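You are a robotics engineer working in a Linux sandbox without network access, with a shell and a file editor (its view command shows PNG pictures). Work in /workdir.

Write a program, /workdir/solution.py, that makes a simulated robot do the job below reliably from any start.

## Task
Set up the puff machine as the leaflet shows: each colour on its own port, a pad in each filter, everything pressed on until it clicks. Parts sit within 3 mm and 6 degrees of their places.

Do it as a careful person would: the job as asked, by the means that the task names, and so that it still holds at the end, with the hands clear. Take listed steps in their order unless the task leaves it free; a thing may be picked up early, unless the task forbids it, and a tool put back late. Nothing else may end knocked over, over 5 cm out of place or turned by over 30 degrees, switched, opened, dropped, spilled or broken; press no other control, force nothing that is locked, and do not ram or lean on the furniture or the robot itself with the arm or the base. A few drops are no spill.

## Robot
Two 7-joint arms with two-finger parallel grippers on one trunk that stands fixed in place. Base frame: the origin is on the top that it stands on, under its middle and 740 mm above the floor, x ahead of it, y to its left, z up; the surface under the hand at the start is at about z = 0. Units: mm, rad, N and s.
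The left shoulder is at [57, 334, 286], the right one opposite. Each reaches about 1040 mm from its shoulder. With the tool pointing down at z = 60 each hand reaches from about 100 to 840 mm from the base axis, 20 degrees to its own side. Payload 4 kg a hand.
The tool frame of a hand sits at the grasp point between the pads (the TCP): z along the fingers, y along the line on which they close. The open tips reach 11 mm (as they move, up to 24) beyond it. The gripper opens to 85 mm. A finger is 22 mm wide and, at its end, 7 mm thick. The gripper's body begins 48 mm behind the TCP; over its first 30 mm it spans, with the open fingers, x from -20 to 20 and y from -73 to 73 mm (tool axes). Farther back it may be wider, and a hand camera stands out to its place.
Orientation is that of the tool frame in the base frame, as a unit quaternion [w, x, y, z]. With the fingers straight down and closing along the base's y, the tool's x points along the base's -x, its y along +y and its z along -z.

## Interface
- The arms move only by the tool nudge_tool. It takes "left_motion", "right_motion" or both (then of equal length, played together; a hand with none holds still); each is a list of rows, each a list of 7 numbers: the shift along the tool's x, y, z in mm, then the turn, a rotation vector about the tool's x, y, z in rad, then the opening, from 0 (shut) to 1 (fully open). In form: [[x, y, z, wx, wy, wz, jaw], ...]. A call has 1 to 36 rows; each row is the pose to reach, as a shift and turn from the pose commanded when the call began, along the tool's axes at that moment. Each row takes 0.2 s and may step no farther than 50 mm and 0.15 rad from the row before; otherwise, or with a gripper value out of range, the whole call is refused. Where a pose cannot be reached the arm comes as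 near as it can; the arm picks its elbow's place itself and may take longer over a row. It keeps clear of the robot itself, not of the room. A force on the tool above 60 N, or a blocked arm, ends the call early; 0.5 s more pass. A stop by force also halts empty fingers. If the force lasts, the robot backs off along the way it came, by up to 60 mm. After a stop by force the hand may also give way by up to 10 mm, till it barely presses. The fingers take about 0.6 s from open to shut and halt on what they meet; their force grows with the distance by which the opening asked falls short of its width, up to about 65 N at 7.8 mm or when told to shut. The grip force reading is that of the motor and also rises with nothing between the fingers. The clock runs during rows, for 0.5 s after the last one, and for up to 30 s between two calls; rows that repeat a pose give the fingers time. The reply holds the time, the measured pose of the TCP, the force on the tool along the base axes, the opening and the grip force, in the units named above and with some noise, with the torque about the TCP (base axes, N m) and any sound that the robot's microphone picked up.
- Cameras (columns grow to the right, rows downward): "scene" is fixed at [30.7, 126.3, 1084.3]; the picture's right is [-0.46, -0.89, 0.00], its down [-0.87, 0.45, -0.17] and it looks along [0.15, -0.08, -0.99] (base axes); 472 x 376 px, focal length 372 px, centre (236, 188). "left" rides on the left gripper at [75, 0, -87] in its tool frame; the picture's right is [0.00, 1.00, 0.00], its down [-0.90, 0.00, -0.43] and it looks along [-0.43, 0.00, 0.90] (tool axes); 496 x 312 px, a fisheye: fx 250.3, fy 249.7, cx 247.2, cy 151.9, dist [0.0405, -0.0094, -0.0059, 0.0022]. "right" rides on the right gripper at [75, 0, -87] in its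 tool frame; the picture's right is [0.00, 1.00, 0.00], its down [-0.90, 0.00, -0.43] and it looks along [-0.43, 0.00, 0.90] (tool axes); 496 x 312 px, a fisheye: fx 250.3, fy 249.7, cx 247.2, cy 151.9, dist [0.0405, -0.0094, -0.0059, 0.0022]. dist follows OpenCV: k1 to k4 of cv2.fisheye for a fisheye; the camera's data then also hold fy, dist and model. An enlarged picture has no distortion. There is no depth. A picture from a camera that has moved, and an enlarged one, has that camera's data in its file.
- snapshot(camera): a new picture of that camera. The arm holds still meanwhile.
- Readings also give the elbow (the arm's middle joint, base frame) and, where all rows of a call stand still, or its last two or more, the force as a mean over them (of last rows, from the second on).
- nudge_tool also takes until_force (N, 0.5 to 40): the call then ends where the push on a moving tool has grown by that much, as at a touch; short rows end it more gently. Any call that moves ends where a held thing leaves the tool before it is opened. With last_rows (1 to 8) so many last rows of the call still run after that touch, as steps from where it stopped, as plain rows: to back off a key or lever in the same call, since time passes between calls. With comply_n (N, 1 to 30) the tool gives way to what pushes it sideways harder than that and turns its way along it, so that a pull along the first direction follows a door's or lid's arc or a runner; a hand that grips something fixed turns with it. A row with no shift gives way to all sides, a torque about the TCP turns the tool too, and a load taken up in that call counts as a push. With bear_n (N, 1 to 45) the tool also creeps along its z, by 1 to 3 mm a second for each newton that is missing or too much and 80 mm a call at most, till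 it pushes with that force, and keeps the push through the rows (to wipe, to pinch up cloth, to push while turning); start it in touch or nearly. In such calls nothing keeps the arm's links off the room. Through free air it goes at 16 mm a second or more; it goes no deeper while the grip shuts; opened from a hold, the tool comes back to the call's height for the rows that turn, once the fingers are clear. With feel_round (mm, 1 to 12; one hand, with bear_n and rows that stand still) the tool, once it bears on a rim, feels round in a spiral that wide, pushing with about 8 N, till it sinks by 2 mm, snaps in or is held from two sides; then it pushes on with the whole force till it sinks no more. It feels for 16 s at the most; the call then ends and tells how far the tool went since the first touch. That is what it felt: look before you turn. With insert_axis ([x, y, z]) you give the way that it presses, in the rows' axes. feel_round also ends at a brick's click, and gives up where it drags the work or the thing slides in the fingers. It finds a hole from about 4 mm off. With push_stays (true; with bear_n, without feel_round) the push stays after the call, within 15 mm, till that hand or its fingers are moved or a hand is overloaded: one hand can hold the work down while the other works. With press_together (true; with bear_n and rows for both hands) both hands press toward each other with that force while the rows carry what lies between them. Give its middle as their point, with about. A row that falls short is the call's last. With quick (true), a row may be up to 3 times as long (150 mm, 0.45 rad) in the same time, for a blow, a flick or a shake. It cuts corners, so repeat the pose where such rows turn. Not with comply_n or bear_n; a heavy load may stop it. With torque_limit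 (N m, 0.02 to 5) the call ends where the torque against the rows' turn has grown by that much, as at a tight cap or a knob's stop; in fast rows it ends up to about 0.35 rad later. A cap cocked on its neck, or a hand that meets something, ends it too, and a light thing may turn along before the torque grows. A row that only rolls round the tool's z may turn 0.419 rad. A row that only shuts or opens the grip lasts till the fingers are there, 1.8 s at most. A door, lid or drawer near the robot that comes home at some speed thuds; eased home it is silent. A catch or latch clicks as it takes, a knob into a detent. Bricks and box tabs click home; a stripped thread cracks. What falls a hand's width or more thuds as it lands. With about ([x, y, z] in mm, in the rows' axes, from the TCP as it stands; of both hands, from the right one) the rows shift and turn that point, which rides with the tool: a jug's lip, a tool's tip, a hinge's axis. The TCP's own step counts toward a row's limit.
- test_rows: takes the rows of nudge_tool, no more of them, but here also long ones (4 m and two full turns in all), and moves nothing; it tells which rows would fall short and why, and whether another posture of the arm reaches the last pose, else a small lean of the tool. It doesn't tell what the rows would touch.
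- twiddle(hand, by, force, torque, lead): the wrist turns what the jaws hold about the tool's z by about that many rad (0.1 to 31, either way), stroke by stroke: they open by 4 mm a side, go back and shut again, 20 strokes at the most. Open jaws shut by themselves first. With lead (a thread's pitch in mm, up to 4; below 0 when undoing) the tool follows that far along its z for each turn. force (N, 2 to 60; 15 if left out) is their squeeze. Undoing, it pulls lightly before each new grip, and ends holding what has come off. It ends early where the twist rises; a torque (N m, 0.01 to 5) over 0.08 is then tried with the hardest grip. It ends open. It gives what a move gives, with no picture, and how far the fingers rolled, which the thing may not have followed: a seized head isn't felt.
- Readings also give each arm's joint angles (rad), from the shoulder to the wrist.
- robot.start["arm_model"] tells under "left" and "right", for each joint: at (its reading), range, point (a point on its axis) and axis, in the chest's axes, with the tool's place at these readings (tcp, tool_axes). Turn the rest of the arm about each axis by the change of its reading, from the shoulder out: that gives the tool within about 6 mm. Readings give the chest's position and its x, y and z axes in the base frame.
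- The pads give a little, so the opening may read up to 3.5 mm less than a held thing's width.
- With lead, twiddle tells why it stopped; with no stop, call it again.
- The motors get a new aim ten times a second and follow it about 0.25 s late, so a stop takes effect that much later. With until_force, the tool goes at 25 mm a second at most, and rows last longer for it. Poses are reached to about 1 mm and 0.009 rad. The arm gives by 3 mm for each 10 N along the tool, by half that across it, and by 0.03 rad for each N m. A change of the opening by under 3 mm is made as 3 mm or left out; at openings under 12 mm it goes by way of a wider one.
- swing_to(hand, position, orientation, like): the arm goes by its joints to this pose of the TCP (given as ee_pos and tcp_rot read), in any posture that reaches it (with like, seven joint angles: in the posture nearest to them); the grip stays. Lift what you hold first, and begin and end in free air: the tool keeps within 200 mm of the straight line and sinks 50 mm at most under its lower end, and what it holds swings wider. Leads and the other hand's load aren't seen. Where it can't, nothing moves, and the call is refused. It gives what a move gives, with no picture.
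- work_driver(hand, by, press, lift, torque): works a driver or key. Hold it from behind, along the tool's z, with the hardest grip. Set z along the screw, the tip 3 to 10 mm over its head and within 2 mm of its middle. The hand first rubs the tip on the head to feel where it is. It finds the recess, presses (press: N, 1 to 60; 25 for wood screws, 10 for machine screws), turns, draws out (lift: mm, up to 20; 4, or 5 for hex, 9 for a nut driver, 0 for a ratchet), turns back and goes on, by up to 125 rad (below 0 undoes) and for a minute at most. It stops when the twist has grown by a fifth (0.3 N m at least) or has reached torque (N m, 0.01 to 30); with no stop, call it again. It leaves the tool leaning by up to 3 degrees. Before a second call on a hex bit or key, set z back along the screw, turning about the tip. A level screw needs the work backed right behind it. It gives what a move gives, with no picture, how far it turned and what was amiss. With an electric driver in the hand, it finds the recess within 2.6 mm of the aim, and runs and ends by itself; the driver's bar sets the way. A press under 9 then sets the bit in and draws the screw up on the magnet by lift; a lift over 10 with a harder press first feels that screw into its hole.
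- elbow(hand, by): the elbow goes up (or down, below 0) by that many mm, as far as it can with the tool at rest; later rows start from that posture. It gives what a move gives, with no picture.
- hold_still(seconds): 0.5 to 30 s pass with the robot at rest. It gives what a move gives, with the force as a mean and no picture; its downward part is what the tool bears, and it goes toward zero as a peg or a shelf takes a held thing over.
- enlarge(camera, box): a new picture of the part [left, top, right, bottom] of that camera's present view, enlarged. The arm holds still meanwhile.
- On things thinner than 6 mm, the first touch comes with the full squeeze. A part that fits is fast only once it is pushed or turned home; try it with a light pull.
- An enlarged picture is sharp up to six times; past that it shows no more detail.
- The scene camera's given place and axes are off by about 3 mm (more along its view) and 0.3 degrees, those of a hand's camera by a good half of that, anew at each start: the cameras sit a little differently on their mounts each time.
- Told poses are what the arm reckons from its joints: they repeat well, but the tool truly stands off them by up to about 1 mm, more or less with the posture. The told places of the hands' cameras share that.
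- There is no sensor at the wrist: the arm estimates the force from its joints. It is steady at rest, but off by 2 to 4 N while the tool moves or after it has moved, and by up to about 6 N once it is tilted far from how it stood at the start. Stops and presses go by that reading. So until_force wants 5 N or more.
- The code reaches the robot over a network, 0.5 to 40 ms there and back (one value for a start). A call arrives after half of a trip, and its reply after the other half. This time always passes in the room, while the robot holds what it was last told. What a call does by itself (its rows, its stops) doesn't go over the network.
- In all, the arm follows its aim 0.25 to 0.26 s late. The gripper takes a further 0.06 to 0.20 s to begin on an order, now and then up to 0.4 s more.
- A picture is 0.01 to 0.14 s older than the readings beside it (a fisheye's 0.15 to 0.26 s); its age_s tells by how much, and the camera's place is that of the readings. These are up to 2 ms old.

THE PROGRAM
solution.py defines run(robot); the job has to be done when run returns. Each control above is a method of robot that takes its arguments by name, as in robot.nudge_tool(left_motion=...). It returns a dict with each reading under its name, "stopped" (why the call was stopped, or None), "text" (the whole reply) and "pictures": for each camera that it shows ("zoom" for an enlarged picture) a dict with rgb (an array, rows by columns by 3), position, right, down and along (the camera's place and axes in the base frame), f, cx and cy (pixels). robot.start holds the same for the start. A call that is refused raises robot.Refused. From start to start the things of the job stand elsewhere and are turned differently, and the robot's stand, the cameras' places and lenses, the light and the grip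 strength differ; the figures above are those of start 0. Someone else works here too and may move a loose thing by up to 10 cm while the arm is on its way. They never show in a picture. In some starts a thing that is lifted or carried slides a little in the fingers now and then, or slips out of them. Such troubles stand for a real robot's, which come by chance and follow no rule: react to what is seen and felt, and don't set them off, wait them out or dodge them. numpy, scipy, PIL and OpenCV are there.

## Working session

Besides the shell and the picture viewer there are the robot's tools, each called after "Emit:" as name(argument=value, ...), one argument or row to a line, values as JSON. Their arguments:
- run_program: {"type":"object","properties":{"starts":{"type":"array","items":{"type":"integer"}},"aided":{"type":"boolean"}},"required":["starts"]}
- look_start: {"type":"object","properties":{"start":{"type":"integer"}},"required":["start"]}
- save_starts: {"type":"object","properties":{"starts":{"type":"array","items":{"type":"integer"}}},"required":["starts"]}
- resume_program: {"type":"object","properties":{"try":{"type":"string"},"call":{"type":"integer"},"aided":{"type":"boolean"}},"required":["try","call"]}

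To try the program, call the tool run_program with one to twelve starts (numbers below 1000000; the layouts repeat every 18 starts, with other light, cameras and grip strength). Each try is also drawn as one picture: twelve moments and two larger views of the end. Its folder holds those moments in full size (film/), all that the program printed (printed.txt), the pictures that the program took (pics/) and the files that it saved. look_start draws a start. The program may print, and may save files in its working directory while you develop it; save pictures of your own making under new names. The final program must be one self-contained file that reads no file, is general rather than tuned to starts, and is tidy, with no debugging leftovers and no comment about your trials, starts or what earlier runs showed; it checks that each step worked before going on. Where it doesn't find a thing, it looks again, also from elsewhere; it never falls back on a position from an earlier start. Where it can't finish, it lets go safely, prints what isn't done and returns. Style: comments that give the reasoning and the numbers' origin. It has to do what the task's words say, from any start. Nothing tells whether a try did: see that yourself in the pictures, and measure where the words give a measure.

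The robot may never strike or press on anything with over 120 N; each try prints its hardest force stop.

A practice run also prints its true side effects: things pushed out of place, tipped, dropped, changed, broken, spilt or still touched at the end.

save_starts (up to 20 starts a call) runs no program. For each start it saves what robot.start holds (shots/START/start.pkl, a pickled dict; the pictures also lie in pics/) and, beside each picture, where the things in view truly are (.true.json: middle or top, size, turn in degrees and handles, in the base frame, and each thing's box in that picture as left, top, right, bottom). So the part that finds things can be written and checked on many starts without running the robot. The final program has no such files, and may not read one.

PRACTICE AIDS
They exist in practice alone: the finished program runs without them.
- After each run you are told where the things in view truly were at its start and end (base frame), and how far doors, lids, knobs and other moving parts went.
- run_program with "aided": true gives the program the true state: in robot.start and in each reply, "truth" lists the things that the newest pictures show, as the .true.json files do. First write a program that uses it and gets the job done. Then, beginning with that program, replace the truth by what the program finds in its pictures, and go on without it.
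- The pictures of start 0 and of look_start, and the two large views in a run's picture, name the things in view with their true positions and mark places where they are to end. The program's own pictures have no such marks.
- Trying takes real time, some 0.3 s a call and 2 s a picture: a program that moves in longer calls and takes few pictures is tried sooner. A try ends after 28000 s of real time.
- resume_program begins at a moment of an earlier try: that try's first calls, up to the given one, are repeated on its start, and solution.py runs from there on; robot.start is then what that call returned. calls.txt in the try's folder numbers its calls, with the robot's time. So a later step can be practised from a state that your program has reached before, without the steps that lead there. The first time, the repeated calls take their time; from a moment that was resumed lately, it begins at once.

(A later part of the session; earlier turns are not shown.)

```bash
cd /workdir; wc -l src/*.py; ls dev runs | head -100; grep -n "def \|^class " src/j_grips.py src/k_job.py
```

```text
    71 src/a_head.py
    91 src/b_shapes.py
   104 src/c_solids.py
   191 src/d_arm.py
    88 src/e_view.py
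   205 src/f_fixtures.py
   442 src/g_parts.py
   241 src/h_scene.py
   327 src/i_survey.py
   257 src/j_grips.py
   458 src/k_job.py
  2475 total
dev:
a.png
b.png
base0.py
build.py
calls.py
caselib.py
cases.py
d1.py
dimfit.py
dims.py
fit0.py
g1.py
grab.py
ik1.py
k0.py
lib.py
m.py
mlstat.py
mont.py
pics.py
replay.py
scenes0.png
scenes1.png
state.py
sub.py
t0.py
t1.py
t2.py
t3.py
t4.py
t5.py
t6.py
walls.py
x_drop.py
x_elbow.py
x_log.py
x_pano.py
x_run.py
x_survey.py

runs:
002_start2
003_start0
004_start0
005_start0
006_start0
007_start0
008_start0
009_start0
010_start0
010_start13
010_start2
011_start13
011_start2
012_start1
013_start2
013_start3
013_start4
013_start5
013_start6
013_start8
014_start0
014_start5
015_start1
015_start2
015_start3
015_start5
016_start0
017_start0
018_start1
018_start2
018_start3
018_start5
019_start1
019_start2
019_start3
019_start5
020_start1
020_start13
020_start17
020_start2
020_start6
020_start8
021_start0
021_start4
021_start7
021_start9
022_start10
022_start11
022_start12
022_start14
022_start15
022_start16
022_start17
022_start7
022_start9
023_start12
023_start16
023_start7
src/j_grips.py:6:class Grip:
src/j_grips.py:32:class Hold:
src/j_grips.py:42:def wall_holds(kind, colour, wall, lowests):
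src/j_grips.py:67:def pinches(kind, colour):
src/j_grips.py:85:def holds(kind, colour):
src/j_grips.py:100:class Stance:
src/j_grips.py:109:    def raised(self, height):
src/j_grips.py:114:class Planner(Survey):
src/j_grips.py:117:    def seat(self, kind, port):
src/j_grips.py:121:    def stance(self, space, hand, hold, thing, most=np.inf, inertia=0.0):
src/j_grips.py:152:    def buried(self, thing, without):
src/j_grips.py:165:    def plan(self, thing, port=None, without=(), hands=None):
src/j_grips.py:189:    def pushing_stance(self, thing, way):
src/j_grips.py:215:    def plan_push(self, thing):
src/j_grips.py:237:    def parking_places(self, part, spots, headings):
src/j_grips.py:247:    def free_spots(self):
src/k_job.py:9:class Handler(Planner):
src/k_job.py:12:    def measure(self, thing, view):
src/k_job.py:34:    def go_over(self, stance, height):
src/k_job.py:41:    def take(self, thing, stance, port=None):
src/k_job.py:80:    def stance_for_load(self, hand, place, without=()):
src/k_job.py:85:    def measure_load(hand, view, doubted):
src/k_job.py:98:        def match(thing):
src/k_job.py:118:    def ease_off(hand, rest):
src/k_job.py:124:    def let_go(self, hand, rest, opening):
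src/k_job.py:133:    def set_down(self, hand):
src/k_job.py:145:        def cost_with_fitting(option):
src/k_job.py:159:    def make_room(self, thing, port):
src/k_job.py:180:    def push(self, thing, stance, way):
src/k_job.py:199:    def recover(self):
src/k_job.py:213:class Job(Handler):
src/k_job.py:216:    def aim(self, hand, port, doubted):
src/k_job.py:253:    def press(hand, rest, deepest, steer, firmest=FIRMEST):
src/k_job.py:268:    def insert(self, hand, port):
src/k_job.py:305:    def press_on_top(self, kind, port):
src/k_job.py:330:    def inspect(self, hand, kind, port):
src/k_job.py:348:    def attempt(self, kind, port):
src/k_job.py:375:    def awkward(self, step):
src/k_job.py:392:    def clear_away(self, step, moved):
src/k_job.py:402:    def assemble(self):
src/k_job.py:422:    def review(self):
src/k_job.py:432:    def finish(self):
src/k_job.py:448:def run(robot):
```

```bash
cd /workdir; cat src/a_head.py src/b_shapes.py src/c_solids.py src/d_arm.py
```

```text
"""Sets up the puff machine as its leaflet shows.

The leaflet's steps: a filter cup on each coloured port, a pad in each cup, a cover on each
cup, a seal in each cover, an e-cigarette in each seal, and the flow tube on the white port.

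Every part is a body of revolution, so its pose is a foot point and an axis (pointing up once
it is fitted), and its turn about that axis is free. The program surveys the table with the
hand cameras, calibrates them on the machine's ports, and then for each part: fits its model
to enlarged pictures, plans a grip that is clear of everything both on the table and on the
machine, measures the part in the fingers together with its socket, presses it on until it
snaps and looks at the result. Units: mm, rad, N; base frame unless said otherwise.
"""
import contextlib
import dataclasses
import functools
import itertools

import cv2
import numpy as np
from scipy import ndimage
from scipy.spatial.transform import Rotation

EX, EY, EZ = np.eye(3)


class Trouble(Exception):
    """A step did not work; the text says what was seen or felt."""


class Lost(Trouble):
    """A part was looked for all over the table in vain."""


# A picture that shows too little may also leave a computation without a result.
FAULTS = (Trouble, ValueError, cv2.error)


def unit(v):
    v = np.asarray(v, float)
    return v / np.maximum(np.linalg.norm(v, axis=-1, keepdims=True), 1e-9)


def turn(vector):
    return Rotation.from_rotvec(vector).as_matrix()


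def level(azimuth):
    return np.array([np.cos(azimuth), np.sin(azimuth), 0.0])


def angle(a, b):
    return float(np.arccos(np.clip(unit(a) @ unit(b), -1, 1)))


def apart(a, b):
    """Distance of two points as seen from above."""
    return float(np.hypot(a[0] - b[0], a[1] - b[1]))


def frame_of(axis):
    """A rotation whose z is the axis and whose y is level."""
    y = np.cross(EZ, axis)
    y = unit(y) if np.linalg.norm(y) > 1e-6 else EY
    return np.column_stack([np.cross(y, axis), y, axis])


def shortest_turn(a, b):
    """The smallest rotation that takes direction a to direction b."""
    about = np.cross(a, b)
    about = unit(about) if np.linalg.norm(about) > 1e-6 else frame_of(a)[:, 1]
    return turn(about * angle(a, b))


# ---------------------------------------------------------------- what the things look like

class Shape:
    """A body of revolution.

    outline: (radius, height) corners from the axis at the foot round to the axis at the top.
    marks: those rings that show as clear edges inside the silhouette.
    drums: (radius, from, to) cylinders that enclose it, for clearances.
    painted: the cylinders that show its colour, if not all do.
    """
    CELL = 0.1

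    def __init__(self, outline, marks, drums, painted=None):
        self.outline, self.drums, self.painted = np.array(outline, float), drums, painted or drums
        self.radius, self.length = self.outline.max(axis=0)
        self.solid = np.zeros((int(self.length / self.CELL) + 4, int(self.radius / self.CELL) + 3), np.uint8)
        cv2.fillPoly(self.solid, [np.round(self.outline / self.CELL + (0, 1)).astype(np.int32)], 1)
        rings = sorted({ring for ring in outline if ring[0] > 0} | set(marks))
        points = []
        for r, h in rings:
            count = int(20 + 2.2 * r)
            points += [(r, h, 2 * np.pi * (k + 0.5) / count, (r, h) in marks) for k in range(count)]
        self.rings = np.array(points)
        # Outer walls show as straight edges where the view grazes them.
        self.walls = np.array([(r0, h) for (r0, h0), (r1, h1) in zip(outline, outline[1:])
                               if r0 == r1 > 0 and h1 - h0 > 3 for h in np.arange(h0 + 1, h1 - 0.5, 1.5)])

    def contains(self, points):
        column = (np.hypot(points[..., 0], points[..., 1]) / self.CELL + 0.5).astype(int)
        row = (points[..., 2] / self.CELL + 1.5).astype(int)
        return self.solid[np.clip(row, 0, len(self.solid) - 1), np.minimum(column, self.solid.shape[1] - 1)] > 0

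    def edges(self, eye):
        """Edges seen from the eye (all in the shape's own frame).

        Gives their points, their directions across edge and view (outward on the silhouette),
        and which of them lie on the silhouette.
        """
        r, h, around, marked = self.rings.T
        points = np.column_stack([r * np.cos(around), r * np.sin(around), h])
        along = np.column_stack([-np.sin(around), np.cos(around), 0 * h])
        r, h = self.walls.T
        off_axis = np.hypot(eye[0], eye[1])
        r, h = r[r < off_axis - 3], h[r < off_axis - 3]
        for side in (-1, 1):
            around = np.arctan2(eye[1], eye[0]) + side * np.arccos(r / off_axis)
            points = np.vstack([points, np.column_stack([r * np.cos(around), r * np.sin(around), h])])
            along = np.vstack([along, np.tile(EZ, (len(r), 1))])
            marked = np.r_[marked, np.ones(len(r))]
        to_eye = unit(eye - points)
        across = unit(np.cross(along, to_eye))
        steps = np.r_[0:2:0.4, 2:12:1.0, 12:60:2.5]
        front, behind = [], []
        for side in (-0.25, 0.25):
            beside = (points + side * across)[:, None]
            front.append(self.contains(beside + steps[2:, None] * to_eye[:, None]).any(axis=1))
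            behind.append(self.contains(beside - steps[:, None] * to_eye[:, None]).any(axis=1))
        free = [~(f | b) for f, b in zip(front, behind)]
        outer = free[0] != free[1]
        keep = outer | ((marked > 0) & ~(front[0] & front[1]))
        across[free[0]] *= -1
        return points[keep], across[keep], outer[keep]

    def lowest(self, axis):
        """Height of its lowest point over the foot when it points along the axis."""
        return float((self.outline[:, 1] * axis[2] - self.outline[:, 0] * np.hypot(*axis[:2])).min())


# All measured on calibrated, enlarged pictures and checked against the finger gap.
SHAPES = {
    "cup": Shape([(0, 0), (5.3, 0), (5.9, 0.6), (5.9, 12), (23.3, 12), (24.95, 13.6), (24.95, 23.2), (22.5, 23.2),
                  (22.5, 28.1), (21.4, 29), (20.1, 29), (20.1, 23.9), (0, 23.9)],
                 [(20.1, 29), (3, 23.9), (22.5, 26.2), (5.3, 0)], [(6, 0, 12), (25, 12, 23), (22.5, 23, 29)]),
    "pad": Shape([(0, 0), (19.2, 0), (19.95, 0.7), (19.95, 12.8), (19, 14), (0, 14)],
                 [(17.5, 14), (17.5, 0)], [(20, 0, 14)], painted=[(17.5, 13.9, 14)]),
    "cover": Shape([(0, 14), (22.9, 14), (22.9, 0), (26.15, 0), (26.15, 17), (24.3, 19), (10.5, 19),
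                    (10.5, 28.3), (9.9, 29), (7.3, 29), (6.3, 27.8), (6.3, 19), (0, 19)],
                   [(6.3, 27.8), (10.5, 28.3), (22.9, 0)], [(26.4, 0, 19), (10.6, 19, 29)]),
    "seal": Shape([(0, 0), (5.2, 0), (5.9, 0.75), (5.9, 9), (9.42, 9), (9.42, 24.4), (8.75, 25), (5.5, 25),
                   (4.45, 24), (4.45, 11), (0, 11)],
                  [(4.45, 24)], [(6, 0, 9), (9.5, 9, 25)]),
    "e-cigarette": Shape([(0, 0), (4, 0), (4.7, 0.7), (4.7, 103.3), (4, 104), (0, 104)],
                         [(4.7, 30), (4.7, 101)], [(4.7, 0, 104)], painted=[(4.7, 30, 101)]),
    "flow tube": Shape([(0, 0), (5.3, 0), (5.9, 0.6), (5.9, 12), (10.87, 12), (10.87, 22), (10.05, 22), (10.05, 82),
                        (10.87, 82), (10.87, 91), (10, 92), (0, 92)],
                       [(10, 92), (10.87, 82), (10.05, 22)], [(6, 0, 12), (11, 12, 92)], painted=[(7, 22, 82)]),
    "port": Shape([(0, 0), (15.9, 0), (15.9, 13), (14.9, 14), (7.35, 14), (6.15, 12.8), (6.15, 2), (0, 2)],
                  [(6.15, 12.8)], [(16, 0, 14)]),
}


# ---------------------------------------------------------------- room taken up by things and arms

def box(low, high, origin=np.zeros(3), axes=np.eye(3), round_=False):
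    """A solid between two corners in the given frame; a round one is a drum about its z."""
    low, high = np.array(low, float), np.array(high, float)
    return origin + axes @ (low + high) / 2, axes, (high - low) / 2, round_


def drum(radius, low, high, origin=np.zeros(3), axes=np.eye(3)):
    return box((-radius, -radius, low), (radius, radius, high), origin, axes, True)


def rod(start, end, radius):
    return drum(radius, 0, np.linalg.norm(end - start), start, frame_of(unit(end - start)))


def moved(solids, origin, axes):
    return [(origin + axes @ middle, axes @ own, half, round_) for middle, own, half, round_ in solids]


class Space:
    """Solids to measure distances to."""

    def __init__(self, solids):
        self.middle, self.axes, self.half, self.round = (np.array(column) for column in zip(*solids))

    def _distances(self, points, which):
        local = np.abs((points[None] - self.middle[which, None]) @ self.axes[which])
        out = local - self.half[which, None]
        round_ = self.round[which]
        out[round_, :, 0] = np.hypot(local[round_, :, 0], local[round_, :, 1]) - self.half[which][round_, :1]
        out[round_, :, 1] = -1e3
        return np.linalg.norm(np.maximum(out, 0), axis=2) + np.minimum(out.max(axis=2), 0)

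    def distance(self, points, cap):
        """Each point's distance to the nearest solid (below 0 inside), at most cap."""
        middle = points.mean(axis=0, keepdims=True)
        spread = np.linalg.norm(points - middle, axis=1).max()
        near = np.flatnonzero(self._distances(middle, np.arange(len(self.half)))[:, 0] < spread + cap)
        if len(near) == 0:
            return np.full(len(points), float(cap))
        return np.minimum(self._distances(points, near).min(axis=0), cap)

    def hides(self, points, eye):
        """Which of the points lie behind a solid as seen from the eye."""
        start = (points[None] - self.middle[:, None]) @ self.axes
        way = (eye - points)[None] @ self.axes
        way[np.abs(way) < 1e-6] = 1e-6
        half = self.half[:, None]
        first, last = np.sort([(-half - start) / way, (half - start) / way], axis=0)
        first, last = np.maximum(first.max(axis=2), 0), np.minimum(last.min(axis=2), 1)
        # A drum is met if the stretch through its box comes near enough to its axis.
        nearest = np.clip(-(start * way)[..., :2].sum(axis=2) / (way[..., :2] ** 2).sum(axis=2), first, last)
        off_axis = np.linalg.norm((start + nearest[..., None] * way)[..., :2], axis=2)
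        return ((first < last) & (~self.round[:, None] | (off_axis < half[..., 0]))).any(axis=0)


def skin(solids, spacing):
    """Points on the surfaces of the solids."""
    points = []
    for middle, axes, half, round_ in solids:
        ticks = [np.linspace(-h, h, int(np.ceil(2 * h / spacing)) + 1) for h in half]
        local = np.array(list(itertools.product(*ticks)))
        local = local[(np.abs(local) >= half - 1e-6).any(axis=1)]
        if round_:
            off_axis = np.maximum(np.hypot(local[:, 0], local[:, 1]), 1e-6)
            local[:, :2] *= (np.abs(local[:, :2]).max(axis=1) / off_axis)[:, None]
        points.append(middle + local @ axes.T)
    return np.vstack(points)


def tip_reach(gap):
    """How far the tips stand beyond the TCP: they ride on 57.5 mm links, 11 mm out when open."""
    return np.sqrt(57.5 ** 2 - (gap / 2 - 5.7) ** 2) - 33


@functools.lru_cache(maxsize=None)
def gripper(gap):
    """Fingers and body in the tool frame, as measured on side views of a hand."""
    w, e = gap / 2, tip_reach(gap)
    fingers, body = [], []
    for mirror in (np.eye(3), np.diag([1.0, -1, 1])):
        fingers += [box((-11, w, e - 7), (11, w + 7.5, e), axes=mirror),
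                    box((-11, w, e - 41), (11, w + 13.5, e - 7), axes=mirror)]
        body += [box((-15, w - 2, e - 62), (15, w + 34, e - 41), axes=mirror),
                 box((-20, max(w - 20, 0), e - 80), (20, min(w + 48, 76), e - 62), axes=mirror)]
    body += [box((-20, -66 - w / 4, -100), (20, 66 + w / 4, min(e - 80, -60))),
             box((-20, -28, -60), (20, 28, -48)), drum(39, -180, -100),
             box((35, -16, -130), (98, 16, -80)), box((-56, -16, -124), (-30, 16, -81)),
             box((35, -46, -178), (80, 46, -128))]
    return fingers, body


@functools.lru_cache(maxsize=None)
def gripper_skin(gap):
    fingers, body = gripper(gap)
    return skin(fingers, 5.5), skin(body, 15)


# The robot's own fixed parts: the two arm columns and the camera mast, which leans backward.
ROBOT_BASE = [drum(52, 0, 340, np.array([60.0, 330, 0])), drum(52, 0, 340, np.array([60.0, -330, 0])),
              drum(48, 0, 70), drum(62, 70, 130), drum(30, 130, 600)]


# ---------------------------------------------------------------- the arms

DOWN = np.diag([-1.0, 1, -1])
UPPER_ARM, FOREARM, WRIST = 420.8, 314.4, 309.5     # link lengths out of robot.start["arm_model"]
JOINT_LIMITS = np.array([3.05, 2.2, 3.05, 2.53, 3.05, 2.04, 3.05])    # from the same
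FULL_GAP = 85.0
CAMERA = np.array([75.0, 0, -87])                   # in the tool frame; columns: right, down, along
CAMERA_AXES = np.column_stack([EY, (-0.902, 0, -0.432), (-0.432, 0, 0.902)])


def about_z(angles):
    return turn(np.multiply.outer(angles, EZ))


def about_y(angles):
    return turn(np.multiply.outer(angles, EY))


class Hand:
    """One arm with its gripper and camera. A pose is a TCP position with the tool's axes.

    The joints turn about z, y, z, y, z, y, z. Postures are planned with the elbow upright over
    the line from shoulder to wrist (third joint at zero).
    """

    def __init__(self, robot, readings, side):
        self.robot, self.readings, self.side = robot, readings, side
        self.outward = 1 if side == "left" else -1
        self.shoulder = np.array([60, 330 * self.outward, 285.8])
        self.signs = np.array([-1, 1, 1, 1, 1, 1, 1] if side == "left" else [1, 1, -1, 1, -1, 1, -1])
        self.opening = FULL_GAP
        self.camera_error = np.zeros(6)     # shift and turn of the camera from its told place
        self.colour_cast = np.ones(3)
        self.bias = np.zeros(3)             # by which it reckons the ports to be off their records
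        self.load = None                    # the held thing, in the tool frame
        self.hold = None                    # how it was meant to be held
        self.snapped = False

    def reading(self, name):
        return np.array(self.readings[f"{self.side}_{name}"], float)

    @property
    def pose(self):
        w, x, y, z = self.reading("tcp_rot")
        return self.reading("ee_pos"), Rotation.from_quat([x, y, z, w]).as_matrix()

    @property
    def gap(self):
        return float(self.reading("finger_gap"))

    @property
    def angles(self):
        return self.reading("joint angles") * self.signs

    @property
    def filled(self):
        """Whether the fingers have something as wide as the hold between them."""
        least = max(self.hold.opening + 0.5, self.hold.gap - 4.5)
        return least < self.gap < self.hold.width + 2.5 and self.reading("grip_force") > 3

    def joints(self, positions, axes):
        """Joint angles for poses, and a cost that is infinite out of reach and grows near limits."""
        wrist = positions - WRIST * axes[..., 2] - self.shoulder
        span = np.linalg.norm(wrist, axis=-1)
        bend = np.arccos(np.clip((span ** 2 - UPPER_ARM ** 2 - FOREARM ** 2) / (2 * UPPER_ARM * FOREARM), -1, 1))
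        heading = np.arctan2(wrist[..., 1], wrist[..., 0])
        lift = (np.arccos(wrist[..., 2] / span)
                - np.arctan2(FOREARM * np.sin(bend), UPPER_ARM + FOREARM * np.cos(bend)))
        rest = np.swapaxes(about_z(heading) @ about_y(lift + bend), -1, -2) @ axes * (-1, -1, 1)
        angles = np.stack([heading, lift, 0 * lift, bend, np.arctan2(rest[..., 1, 2], rest[..., 0, 2]),
                           np.arccos(np.clip(rest[..., 2, 2], -1, 1)),
                           np.arctan2(rest[..., 2, 1], -rest[..., 2, 0])], axis=-1)
        # Inside the joints' ranges, and away from a stretched elbow or a straight wrist.
        low = np.array([-2.2, -1.0, -1, 0.35, -2.0, 0.4, -2.9])
        high = np.array([2.2, 1.9, 1, 2.47, 2.0, 1.98, 2.9])
        room = np.minimum(angles - low, high - angles)
        across = np.maximum(-self.outward * (wrist + self.shoulder)[..., 1] - 150, 0)    # into the other arm's room
        cost = (np.maximum(1 - room / 0.3, 0) ** 2).sum(axis=-1) + (across / 80) ** 2
        return angles, np.where(room.min(axis=-1) < 0, np.inf, cost)

    def forward(self, angles):
        """Elbow, wrist, TCP and tool axes at the given joint angles."""
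        t = np.moveaxis(angles, -1, 0)
        axes = about_z(t[0]) @ about_y(t[1])
        elbow = self.shoulder + UPPER_ARM * axes[..., 2]
        axes = axes @ about_z(t[2]) @ about_y(t[3])
        wrist = elbow + FOREARM * axes[..., 2]
        axes = axes @ about_z(t[4]) @ about_y(t[5]) @ about_z(t[6]) * (-1, -1, 1)
        return elbow, wrist, wrist + WRIST * axes[..., 2], axes

    def drift(self, poses):
        """The joint angles that the arm will truly have at each of the poses in turn.

        It turns its joints as little as it can, so a roll of the tool makes the elbow creep round.
        """
        angles = self.angles
        for position, axes in poses:
            for _ in range(3):
                _, _, positions, frames = self.forward(np.vstack([angles + 1e-5 * np.eye(7), angles]))
                twists = Rotation.from_matrix(np.vstack([frames[:7], [axes]]) @ frames[7].T).as_rotvec()
                moves = np.column_stack([np.vstack([positions[:7], position]) - positions[7], 300 * twists])
                angles = angles + np.linalg.lstsq(moves[:7].T / 1e-5, moves[7], rcond=1e-3)[0]
            yield angles

    def solids(self, angles=None):
        """The room that arm and gripper take up, now or at the given joint angles."""
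        elbow, wrist, position, axes = self.forward(self.angles if angles is None else angles)
        fingers, body = gripper(round(self.gap))
        return moved(fingers + body, position, axes) + [
            rod(self.shoulder, elbow, 60), rod(elbow, wrist, 55),
            drum(48, -WRIST - 50, -180, position, axes), drum(65, -65, 65, elbow)]

    def solids_in_own_view(self):
        """Fingers and knuckles; the rest of the hand is behind its camera."""
        fingers, body = gripper(round(self.gap))
        return moved(fingers + body[:6], *self.pose)

    def call(self, control, **arguments):
        """Uses a control of the robot, keeps its readings and listens for a part snapping home."""
        try:
            reply = getattr(self.robot, control)(**arguments)
        except self.robot.Refused as refusal:
            raise Trouble(f"{control} was refused: {refusal}") from refusal
        self.readings.update({name: value for name, value in reply.items() if name != "pictures"})
        heard = " ".join(line for line in reply["text"].splitlines() if line.startswith("heard"))
        self.snapped |= "snap" in heard or "click" in heard
        return reply

    def follow(self, poses, stride=45.0, **options):
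        """Moves through the poses on straight stretches. Returns why it was stopped, or None."""
        steps, (position, axes) = [], self.pose
        for next_position, next_axes in poses:
            twist = Rotation.from_matrix(axes.T @ next_axes).as_rotvec()
            count = int(np.ceil(max(np.linalg.norm(next_position - position) / stride,
                                    np.linalg.norm(twist) / 0.12, 1e-6)))
            steps += [(position + (next_position - position) * k / count, axes @ turn(twist * k / count))
                      for k in range(1, count + 1)]
            position, axes = next_position, next_axes
        while steps:
            # Rows count from the measured pose, so each call also takes out the last one's error.
            position, axes = self.pose
            rows = []
            while steps and len(rows) < 36:
                row = np.r_[axes.T @ (steps[0][0] - position), Rotation.from_matrix(axes.T @ steps[0][1]).as_rotvec()]
                step = row - (rows[-1] if rows else 0)
                excess = max(np.linalg.norm(step[:3]) / 49.5, np.linalg.norm(step[3:]) / 0.148)
                if rows and excess > 1:
                    break
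                if excess > 4:
                    return "fell short"
                rows.append(row - step * (1 - 1 / excess) if excess > 1 else row)
                if excess <= 1:
                    steps.pop(0)
            motion = [[*map(float, row), self.opening / FULL_GAP] for row in rows]
            stopped = self.call("nudge_tool", **{f"{self.side}_motion": motion}, **options)["stopped"]
            if stopped:
                return stopped
            if steps and np.linalg.norm(self.pose[0] - position - axes @ rows[-1][:3]) > 30:
                return "fell short"
        return None

    def arc(self, start, end):
        """Poses from one set of joint angles to another with all joints turning evenly."""
        _, _, positions, axes = self.forward(np.linspace(start, end, 200))
        twists = Rotation.from_matrix(np.swapaxes(axes[:-1], 1, 2) @ axes[1:]).magnitude()
        rows = np.r_[0, np.cumsum(np.maximum(np.linalg.norm(np.diff(positions, axis=0), axis=1) / 43, twists / 0.115))]
        shares = np.interp(np.linspace(0, rows[-1], int(rows[-1]) + 2), rows, np.linspace(0, 1, 200))
        return start + shares[1:, None] * (end - start)

    def go(self, position, axes, **options):
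        return self.follow([(position, axes)], **options)

    def shift(self, way, **options):
        position, axes = self.pose
        return self.go(position + way, axes, **options)

    def set_opening(self, opening):
        self.opening = float(np.clip(opening, 0, FULL_GAP))
        self.call("nudge_tool", **{f"{self.side}_motion": [[0, 0, 0, 0, 0, 0, self.opening / FULL_GAP]]})

    def swing(self, position, axes):
        """Goes by the joints into the planned posture. Tells whether it did."""
        x, y, z, w = Rotation.from_matrix(axes).as_quat()
        like = self.joints(position, axes)[0] * self.signs
        try:
            return not self.call("swing_to", hand=self.side, position=position.tolist(),
                                 orientation=[float(w), float(x), float(y), float(z)], like=like.tolist())["stopped"]
        except Trouble:
            return False
```

```bash
cd /workdir; cat src/j_grips.py
```

```text
# ---------------------------------------------------------------- planning grips

@dataclasses.dataclass
class Grip:
    """How a kind of part is held and where it ends. Heights on the part count from its foot."""
    width: float        # across the wall that the pads bear on
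    wall: tuple         # from and to which height that wall runs
    lowest: tuple       # how far down the fingers may reach and still clear the socket
    opening: float      # asked of the fingers: shut, but for the soft pad and the rubber seal
    gap: float          # what the fingers then read
    seat: float         # the foot's height over the table once it is fitted
    entry: float        # how far above that it meets its socket


GRIPS = {"cup": Grip(50, (13.6, 23.2), (9, 12.5, 5), 0, 49.5, 44.3, 12),
         "pad": Grip(40, (1, 13), (6.6,), 36, 40, 68, 5),
         "cover": Grip(52.5, (0, 17), (3,), 0, 52, 68.3, 5),
         "seal": Grip(19, (9, 25), (10.3,), 14, 16.5, 88.3, 9),
         "e-cigarette": Grip(9.4, (30, 104), (70,), 0, 9.5, 99.3, 14),
         "flow tube": Grip(21.8, (82, 92), (74,), 0, 21.5, 44.3, 12)}
# Tilts (degrees) at which a part may be left on the table, with their costs. Discs fall flat from
# under 60; from the side they can be fitted, too, so that is the way round for one on its head.
PARKING = {"cup": {0: 0, 35: 1, 55: 2, 90: 4}, "pad": {0: 0, 25: 1, 50: 2},
           "cover": {0: 0, 25: 1, 50: 2, 90: 4, 148: 14}, "seal": {90: 0, 75: 2, 60: 4, 115: 4},
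           "e-cigarette": {90: 0, 75: 2, 60: 4}, "flow tube": {90: 0, 75: 2, 60: 4}}
HOVER = 85.0        # from this far above, the camera sees past the fingers and what they hold


@dataclasses.dataclass
class Hold:
    """A part in the tool frame, with width, opening and gap as in a Grip."""
    part: Thing
    width: float
    opening: float
    gap: float
    cost: float = 0.0
    fitting: bool = True        # else it is only good for moving the part


def wall_holds(kind, colour, wall, lowests):
    """Across a stretch of its wall, the tool at all slants from along its axis to square to it."""
    grip, found = GRIPS[kind], {}
    tip, wall = tip_reach(grip.gap), np.arange(*wall, 0.25)
    body = Space(gripper(round(grip.gap))[1][4:])
    for degrees, lowest, headroom in itertools.product(range(-90, 91, 15), lowests, (None, 1.3, 6)):
        sin, cos = np.sin(np.radians(degrees)), np.cos(np.radians(degrees))
        axis, onward = np.array([sin, 0, -cos]), np.copysign(1, sin) * np.array([cos, 0, sin])
        # How far the tips' middle goes past the axis: on a lying part their corner stays off the table.
        past = np.arange(min(grip.width / 2 - headroom - 11 * cos, 14) if headroom and degrees else 14, -12, -0.5)
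        feet = tip * EZ - np.outer(past, onward) - (lowest + 11 * abs(sin)) * axis
        x, _, z = np.moveaxis(feet[:, None] + np.outer(wall, axis), -1, 0)
        # The length of wall on the 22 by 37 mm pads; near their edges it counts for less.
        contact = 0.25 * (np.clip(np.minimum(tip - z, 11 - np.abs(x)) / 4, 0, 1) * (tip - z < 37)).sum(axis=1)
        k = np.argmax(np.minimum(contact, 15) - 0.01 * np.abs(x.mean(axis=1)))
        part = Thing(kind, colour, feet[k], axis)
        if contact[k] > 2 and body.distance(skin(part.solids(), 5), 5).min() > 2:
            cost = 10 / min(contact[k], 15) + (degrees / 60) ** 2 + 0.3 * lowests.index(lowest) + 0.4 * (degrees != 0)
            cost += 2 * (degrees < -45)     # the camera would be too low to see into the socket
            # Slanted the other way, a long part would point at the camera and could not be measured.
            fitting = kind not in RODS or -60 <= degrees <= 0
            found[degrees, lowest, round(past[k])] = Hold(part, grip.width, grip.opening, grip.gap, cost, fitting)
    return list(found.values())


def pinches(kind, colour):
    """From above on a part that lies on its side: by its ends or, the small seal, askew."""
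    grip, found = GRIPS[kind], []
    ways = [(EY, 0), (-EY, 0)]
    if kind == "seal":
        ways += [(about_y(lean) @ level(k * np.pi / 8), 1 + abs(lean))
                 for k in range(16) if k % 4 for lean in (0, -0.4, 0.4)]
    for (axis, cost), aside, depth in itertools.product(ways, (0, -6, 6), (0.8, 0.5, 0.27)):
        part, depth = Thing(kind, colour, np.zeros(3), axis), depth * grip.width / 2
        across = np.vstack(part.hulls(part.shape.drums))[:, 1]
        width = np.ptp(across)
        part.foot = (aside, -across.min() - width / 2, tip_reach(width) - depth) - part.middle * (1, 0, 1)
        found.append(Hold(part, width, max(width - 1.2 * (grip.width - grip.opening), 0), width - grip.width + grip.gap,
                          2.5 + cost + abs(aside) / 6 + 8 / depth, False))
    return found


@functools.lru_cache(maxsize=None)
def holds(kind, colour):
    """All ways to hold a part, best first."""
    grip, length = GRIPS[kind], SHAPES[kind].length
    found = wall_holds(kind, colour, grip.wall, grip.lowest)
    # A part may have fallen on its head, or lie so that the usual place to hold it isn't free.
    low, high = length - grip.wall[1], length - grip.wall[0]
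    for hold in wall_holds(kind, colour, (low, high), list(np.arange(max(low - 3, 2), high - 5, 33))):
        upended = hold.part.turned(-hold.part.axis)
        found.append(dataclasses.replace(hold, part=upended, cost=hold.cost + 1, fitting=False))
    if kind not in RODS:
        found += pinches(kind, colour)
    return sorted(found, key=lambda hold: hold.cost)


@dataclasses.dataclass
class Stance:
    """A hand's pose for taking or leaving a part, with the opening that there is room for."""
    cost: float
    hand: Hand
    hold: Hold
    position: np.ndarray
    axes: np.ndarray
    opening: float

    def raised(self, height):
        """On the way in and out: as near to upright as the fingers' planes allow."""
        return self.position + height * unit(EZ - self.axes[2, 1] * self.axes[:, 1]), self.axes


class Planner(Survey):
    """Chooses hand, hold and turn so that there is room both where a part lies and where it goes."""

    def seat(self, kind, port):
        """The part as it will sit over the port of that colour."""
        return Thing(kind, own_colour(kind, port), np.r_[self.stacks[port][0].foot[:2], GRIPS[kind].seat])

    def stance(self, space, hand, hold, thing, most=np.inf, inertia=0.0):
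        """The best turn about the thing's axis for a hold, or None if all cost more than most."""
        axes = frame_of(thing.axis) @ about_z(np.arange(72) * np.pi / 36) @ frame_of(hold.part.axis).T
        positions = thing.foot - axes @ hold.part.foot
        ups = unit(EZ - axes[:, 2, 1:2] * axes[:, :, 1])
        angles, costs = hand.joints(positions, axes)
        lean, roll = np.arccos(np.clip(-axes[:, 2, 2], -1, 1)), np.abs(axes[:, 2, 1])
        costs = (costs + 0.5 * hand.joints(positions + HOVER * ups, axes)[1] + (lean / 1.1) ** 2 + 2 * roll
                 + inertia * np.abs(angles - hand.joints(*hand.pose)[0]).max(axis=1))
        for failed in self.failed_stances:
            alike = np.minimum(np.abs(axes[:, :, 1] @ failed.axes[:, 1]), axes[:, :, 2] @ failed.axes[:, 2])
            near = np.linalg.norm(positions - failed.position, axis=1) < 35
            costs += near * (2 * (alike > 0.95) + (failed.hand is hand))
        tips = positions[:, 2] + (axes[:, 2] @ gripper_skin(round(hold.gap))[0].T).min(axis=1)
        costs[(tips < 0.5) | (roll > 0.7)] = np.inf
        best = None
        for k in np.argsort(costs):
            if costs[k] >= most:
                break
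            shut = costs[k] + self.crowding(space, hand, angles[k], hold.gap) / 2
            for room, penalty in ((16, 0), (10, 0.7), (6, 2), (3.5, 5)):
                if shut + penalty >= most:
                    break
                cost = shut + penalty + self.crowding(space, hand, angles[k], hold.width + room) / 2
                if cost < most and roll[k] > 0.05:      # a slanted way in is not clear by itself
                    higher = hand.joints(positions[k] + 25 * ups[k], axes[k])[0]
                    cost += self.crowding(space, hand, higher, hold.width + room) / 2
                if cost < most:
                    most, best = cost, Stance(cost, hand, hold, positions[k], axes[k], hold.width + room)
        return best

    def buried(self, thing, without):
        """Whether another loose part lies on or over this one."""
        own, points = Space(thing.solids()), skin(thing.solids(), 5)
        for other in self.loose:
            if other not in (thing, *without) and apart(other.middle, thing.middle) < 100:
                space = Space(other.solids())
                now, *lifted = (space.distance(points + rise * EZ, 5).min() for rise in (0, 6, 12, 20))
                under_it = np.linspace(other.middle, other.middle * (1, 1, 0), 20)
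                if min(lifted) < min(now - 1, -2) or (
                        other.middle[2] > thing.middle[2] and own.distance(under_it, 5).min() < 0):
                    return True
        return False

    def plan(self, thing, port=None, without=(), hands=None):
        """The stance for taking the thing, or None, so that it can then be fitted over that port
        or, with no port, be left on a bare spot."""
        if self.buried(thing, without):
            return None
        best, most, without = None, np.inf, [thing, *without]
        goals = [(0, self.seat(thing.kind, port))] if port else self.parking_places(thing, 1, 4)
        # The holds are made to clear the stack that the part goes on.
        spaces = {hand: (self.obstacles(hand, without), self.obstacles(hand, without + self.stacks.get(port, [])))
                  for hand in hands or self.hands}
        for hold, hand in itertools.product(holds(thing.kind, thing.colour), spaces):
            if hold.cost >= most:
                break
            if port and not hold.fitting:
                continue
            taking = self.stance(spaces[hand][0], hand, hold, thing, most - hold.cost, inertia=0.25)
            for penalty, goal in goals if taking else ():
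                so_far = hold.cost + taking.cost + penalty
                leaving = self.stance(spaces[hand][1], hand, hold, goal, most - so_far) if so_far < most else None
                if leaving:
                    most = so_far + leaving.cost
                    best = dataclasses.replace(taking, cost=most)
        return best

    def pushing_stance(self, thing, way):
        """Shut fingers just over the table behind a part, with room to go that way; or None."""
        ahead, points = unit(way), skin(thing.solids(), 3)
        side, rear = np.cross(EZ, ahead), min(thing.ends, key=lambda end: end @ ahead)
        best, most = None, np.inf
        for hand in self.hands:
            space = self.obstacles(hand, [thing])
            for lean, pitch, aside, sign in itertools.product((0, 0.18, -0.18, 0.4, -0.4), (0, 0.4, -0.4),
                                                              (0, 4, -4, 8, -8), (1, -1)):
                # The back of a finger does the pushing: the hand is narrowest across that.
                axes = turn(lean * ahead + pitch * side) @ np.column_stack([sign * side, sign * ahead, -EZ])
                fingers = gripper_skin(0)[0] @ axes.T
                position = np.r_[(rear + aside * side)[:2], thing.middle[2]]
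                position += axes[:, 2] * (1.5 - position[2] - fingers[:, 2].min()) / axes[2, 2]
                fingers = fingers[(position + fingers)[:, 2] < points[:, 2].max() + 5]
                position += ahead * ((points @ ahead).min() - 4 - ((position + fingers) @ ahead).max())
                caught = Space(moved(gripper(0)[0], position + 14 * ahead, axes)).distance(points, 5).min() < -2
                angles, costs = hand.joints(np.linspace(position, position + way, 6), np.tile(axes, (6, 1, 1)))
                cost = so_far = costs.max() + 3 * np.hypot(lean, pitch) + abs(aside) / 5 if caught else np.inf
                for each in angles:
                    if cost < most:
                        cost = max(cost, so_far + self.crowding(space, hand, each, 0))
                if cost < most:
                    most, best = cost, Stance(cost, hand, None, position, axes, 0)
        return best

    def plan_push(self, thing):
        """The shortest push over the table to where a part can be taken: (stance, way), or None."""
        points, others = skin(thing.solids(), 4), Space(ROBOT_BASE + self.solids([thing]))
        wall = min(self.fixtures, key=lambda fixture: Space(fixture.solids()).distance(points, 100).min())
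        grazing = min(others.distance(points, 5).min(), 2) - 1
        directions = [level(wall.place[2] + k * np.pi / 12) for k in range(24 * (thing.bottom < 5))]
        for length in (35, 70, 110, 160, 220):
            options = []
            for direction in directions:
                path = np.linspace(0, length, length // 5)[:, None] * direction
                if self.outdoors(thing.middle + path[-1], 60) == 0 and all(
                        others.distance(points + step, 5).min() > grazing for step in path):
                    options.append((self.pushing_stance(thing, path[-1]), path[-1]))
            options = sorted((option for option in options if option[0]), key=lambda option: option[0].cost)
            for stance, way in options:
                # With 12 mm to spare, since it may stray from the line.
                if all(self.plan(thing.put(thing.foot + way - short * unit(way), thing.axis), None, [thing])
                       for short in (12, 0)):
                    return stance, way
            directions = [unit(way) for _, way in options]
        return None

    def parking_places(self, part, spots, headings):
        """Poses in which the part may be left on so many bare spots, each with a cost."""
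        places = []
        for spot, (tilt, penalty) in itertools.product(self.free_spots()[:spots], PARKING[part.kind].items()):
            for heading in np.arange(headings if tilt else 1) * 2 * np.pi / headings:
                axis = np.cos(np.radians(tilt)) * EZ + np.sin(np.radians(tilt)) * level(heading)
                foot = (spot - axis * part.shape.length / 2) * (1, 1, 0) - part.shape.lowest(axis) * EZ
                places.append((penalty, part.put(foot, axis)))
        return places

    def free_spots(self):
        """Bare places on the table, the roomiest and nearest to the middle first."""
        points = table_grid(25).reshape(-1, 3)
        points = points[(self.outdoors(points, 70) == 0) & (points[:, 0] > 150)]
        room = Space(ROBOT_BASE + self.solids()).distance(points + 15 * EZ, 130)
        costs = -room + 0.15 * np.linalg.norm(points - (430, 0, 0), axis=1)
        spots = []
        for k in np.argsort(costs):
            if room[k] > 45 and all(apart(points[k], spot) > 70 for spot in spots):
                spots.append(points[k])
        return spots[:8]
```

```bash
cd /workdir; sed -n 1,235p src/k_job.py
```

```text
# ---------------------------------------------------------------- taking and leaving parts

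TOUCH = 8.0         # N: a touch, clear of the 2 to 4 N by which the force reading is off in motion
FIRMEST = 50.0      # N: over the 45 N that a push fit may take, under the arm's own stop at 60 N


class Handler(Planner):
    """Picks parts up and puts them down."""

    def measure(self, thing, view):
        """Brings the records round a loose part up to date. Returns its own."""
        blockers = Space(view.robot_solids + self.solids([thing]))
        # In or on its socket a part rests on nothing flat, and hardly shows against its own colour.
        on_stack = any(apart(thing.foot, stack[0].foot) < 12 for stack in self.stacks.values())
        if thing.kind in RODS:      # its height and slope are known better than this one picture tells them
            seen = fit(thing, view, blockers, (4, 2.5, 1.5, 1, 0.8), loose=(3, 3, 0.2), wobble=0.015)
        else:
            seen = fit(thing, view, blockers, (4, 3, 2, 1.3, 0.9, 0.7), loose=(8, 8, 3))
            seen = polish(seen, view, blockers) if on_stack else self.rested(seen, view, [thing])
        self.loose.remove(thing)
        if seen.quality > (0.35 if on_stack else 0.5):
            self.note(seen)
        for colour in KINDS:
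            if colour in PAINTS or thing.kind in self.missing(colour):
                self.take_in(view, thing.middle, colour, 70)
        for seen in self.loose:
            if str(seen) == str(thing) and apart(seen.middle, thing.middle) < 35:
                return seen
        self.last_seen[str(thing)] = thing.middle
        raise Trouble(f"the {thing} is no longer where it was")

    def go_over(self, stance, height):
        try:
            self.travel(stance.hand, *stance.raised(height))
        except Trouble:
            self.failed_stances.append(stance)
            raise

    def take(self, thing, stance, port=None):
        """Looks at the part from above its grip, then takes and lifts it. Returns the hand."""
        hand = stance.hand
        for _ in range(4):
            hand.set_opening(stance.opening)
            self.go_over(stance, HOVER)
            thing = self.measure(thing, self.close_up(hand, thing.ends, 50))
            before, stance = stance, self.plan(thing, port, hands=[hand])
            if stance is None:
                raise Trouble(f"seen from close by, the {thing} has no room for the {hand.side} hand")
            if (np.linalg.norm(stance.position - before.position) < 15
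                    and Rotation.from_matrix(before.axes.T @ stance.axes).magnitude() < 0.3):
                break
        else:
            raise Trouble(f"the {thing} looks different each time")
        hold = hand.hold = stance.hold
        hand.opening = stance.opening
        hand.go(*stance.raised(HOVER - 5))
        # The second, short move takes out the first one's error.
        if hand.go(*stance.raised(8), until_force=TOUCH + 2) or hand.go(*stance.raised(0), until_force=TOUCH + 2):
            self.failed_stances.append(stance)
            raise Trouble(f"the fingers met something on their way to the {thing}")
        hand.set_opening(hold.opening)
        if not hand.filled:
            gap = hand.gap
            hand.set_opening(stance.opening)
            self.failed_stances.append(stance)
            raise Trouble(f"the fingers shut to {gap:.1f} mm on the {thing}")
        # The pads centre and square it; for the rest it stays as it lay.
        part = thing.in_tool(*hand.pose)
        part = part.turned(part.axis * (1, 0, 1) + hold.part.axis * (0, 9, 0))
        part.foot[1] -= part.middle[1]
        hand.load = part
        self.loose.remove(thing)
        stopped = hand.shift(25 * EZ, stride=8) or hand.shift((HOVER - 25) * EZ, stride=25)
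        if stopped:
            raise Trouble(f"lifting the {thing} was stopped: {stopped}")
        return hand

    def stance_for_load(self, hand, place, without=()):
        hold = dataclasses.replace(hand.hold, part=hand.load)
        return self.stance(self.obstacles(hand, without), hand, hold, place, inertia=0.25)

    @staticmethod
    def measure_load(hand, view, doubted):
        """Where the held part sits in the fingers; it may have slid, or turned about their closing line.

        The fingers hide much of it, and squash a seal out of shape. So, unless its place is doubted
        already, a large slide is only believed on clear evidence.
        """
        position, axes = hand.pose
        held, blockers = hand.load.carried(position, axes), Space(view.robot_solids)
        anchor = float(np.clip((position + (tip_reach(hand.gap) - 10) * axes[:, 2] - held.foot) @ held.axis,
                               *GRIPS[held.kind].wall))
        between_pads = {"anchor": anchor, "square_to": axes[:, 1],
                        "loose_axes": np.column_stack([np.cross(axes[:, 1], held.axis), axes[:, 1], held.axis])}

        def match(thing):
            """Its sides along the pads look the same however it slid, so only the other edges count."""
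            _, across, shift, sure, _ = find_edges(thing, view, 0.8, blockers)
            weight = 1 - (across @ axes[:, 1]) ** 2
            return (weight * sure * (np.abs(shift) < 0.45)).sum() / (weight.sum() + 4)

        best = fit(held, view, blockers, (2, 1.3, 0.9, 0.7), loose=(1, 1, 1.5), wobble=0.03, **between_pads)
        if match(best) < (0.75 if doubted else 0.5 * (held.kind != "seal")):
            starts = [held.put(held.at(anchor) - slide * EZ - anchor * axis, axis) for slide in (0, 4, 8, 12, -4)
                      for axis in turn(np.outer((0, 0.07, -0.07, 0.2, -0.2, 0.4, -0.4), axes[:, 1])) @ held.axis]
            other = max((fit(start, view, blockers, loose=(2, 1, 4), wobble=0.1, **between_pads)
                         for start in starts), key=match)
            if match(other) > (match(best) + 0.1 if doubted else 0.75):
                best = other
        if best.quality > 0.3:
            hand.load = best.in_tool(position, axes)
        elif doubted or not hand.filled:
            raise Trouble(f"the {hand.load} does not show in the fingers")

    @staticmethod
    def ease_off(hand, rest):
        """Takes a push off; the arm gives 0.35 mm a newton. rest is the unloaded force reading."""
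        push = (hand.reading("force") - rest)[2]
        if push > 4:
            hand.shift(0.35 * (push - 2) * EZ)

    def let_go(self, hand, rest, opening):
        """Opens and withdraws; returns the part where it was left."""
        self.ease_off(hand, rest)       # or the hand would spring on
        part = hand.load.carried(*hand.pose)
        hand.set_opening(opening)
        hand.load = None
        hand.shift(HOVER * EZ, stride=20)
        return part

    def set_down(self, hand):
        """Puts the held part on a bare spot, if it can so that it may be fitted from there."""
        part, options = hand.load, []
        port = next((port for kind, port in self.undone() if str(self.seat(kind, port)) == str(part)), None)
        for penalty, place in self.parking_places(part, 3, 8):
            stance = self.stance_for_load(hand, place)
            if stance:
                options.append((stance.cost + penalty, stance, place))
        if not options:
            raise Trouble(f"there is nowhere to put the {part} down")
        options.sort(key=lambda option: option[0])

        def cost_with_fitting(option):
            taking = port and self.plan(option[2], port)
            return option[0] + (taking.cost if taking else 50)

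        stance = min(options[:12], key=cost_with_fitting)[1]
        self.go_over(stance, HOVER)
        hand.follow([stance.raised(25)], stride=25)
        rest = hand.reading("force")
        hand.go(*stance.raised(-1.5), until_force=TOUCH)
        part = self.let_go(hand, rest, stance.opening)
        if part.kind in RODS:       # it falls flat about its foot
            part = part.put(np.r_[part.foot[:2], part.shape.radius], part.axis * (1, 1, 0))
        self.note(part)

    def make_room(self, thing, port):
        """Moves the part itself, or a loose neighbour that is in the way, to a bare spot; else pushes it."""
        options = []
        for other in self.loose:
            stance = self.plan(other) if apart(other.middle, thing.middle) < 110 else None
            if stance and other is thing:
                options.append((stance.cost, other, stance))
            elif stance:
                # A neighbour may be only one of several in the way; a tall one is best left in its block.
                then = self.plan(thing, port, [other]) or self.plan(thing, None, [other])
                options.append((stance.cost + (then.cost if then else 40) + 15 * self.in_block(other), other, stance))
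        cost, other, stance = min(options, key=lambda option: option[0], default=(np.inf, None, None))
        push = self.plan_push(thing) if cost > 25 else None
        if push:
            self.push(thing, *push)
        elif stance:
            self.set_down(self.take(other, stance))
        else:
            self.measure(thing, self.close_up(self.approach(thing.middle, 230), thing.ends, 50))
            raise Trouble(f"no hand has room to take the {thing}")

    def push(self, thing, stance, way):
        """Pushes a part away from the wall that keeps the fingers off it, and looks where it got to."""
        hand = stance.hand
        hand.set_opening(FULL_GAP / 2)
        self.go_over(stance, HOVER)
        seen = self.measure(thing, self.close_up(hand, thing.ends, 50))
        if apart(seen.middle, thing.middle) > 4:
            raise Trouble(f"the {thing} lies elsewhere than it seemed to")
        hand.set_opening(0)
        stopped = any(hand.go(*stance.raised(height), until_force=TOUCH) for height in (8, 0))
        if stopped:
            self.failed_stances.append(stance)
        else:
            hand.shift(way, until_force=TOUCH)
            hand.shift(-4 * unit(way))
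        hand.shift(stance.raised(HOVER)[0] - stance.position, stride=20)
        self.loose.remove(seen)
        self.search(thing.kind, thing.colour, thing.middle + (hand.pose[0] - stance.raised(HOVER)[0]))

    def recover(self):
        """After trouble: the hands go up out of the way and are emptied."""
        for hand in self.hands:
            if hand.load and not hand.filled:
                self.last_seen[str(hand.load)] = hand.load.carried(*hand.pose).middle
                hand.load = None
            if hand.pose[0][2] < 150:
                hand.shift(60 * EZ, stride=15)
            if hand.load:
                self.set_down(hand)


# ---------------------------------------------------------------- fitting parts

class Job(Handler):
    """Fits the parts one by one."""

    def aim(self, hand, port, doubted):
        """Brings the held part over its socket and measures both in one picture, so that the
        camera's and the arm's errors drop out. Returns the stance that seats it."""
        kind, stack = hand.load.kind, self.stacks[port]
        seat, sockets = self.seat(kind, port), [thing for thing in stack if thing.kind != "pad"]
        # A seal hardly shows against its cover, so the cover is placed first.
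        sockets = sockets[-2:] if kind == "e-cigarette" else sockets[-1:]
        height = HOVER if seat.shape.radius > 15 else GRIPS[kind].entry + 28
        stance = self.stance_for_load(hand, seat, stack)
        for _ in range(3):
            if stance is None:
                break
            self.go_over(stance, height)
            shown = [hand.load.carried(*hand.pose), *sockets]
            view = self.close_up(hand, np.vstack([np.vstack(thing.hulls(thing.shape.drums)) for thing in shown]), 8)
            self.measure_load(hand, view, doubted)
            position, axes = hand.pose
            held, offset = hand.load.carried(position, axes), np.zeros(3)
            for socket in sockets:
                blockers = Space(view.robot_solids + self.solids([socket]) + held.solids())
```

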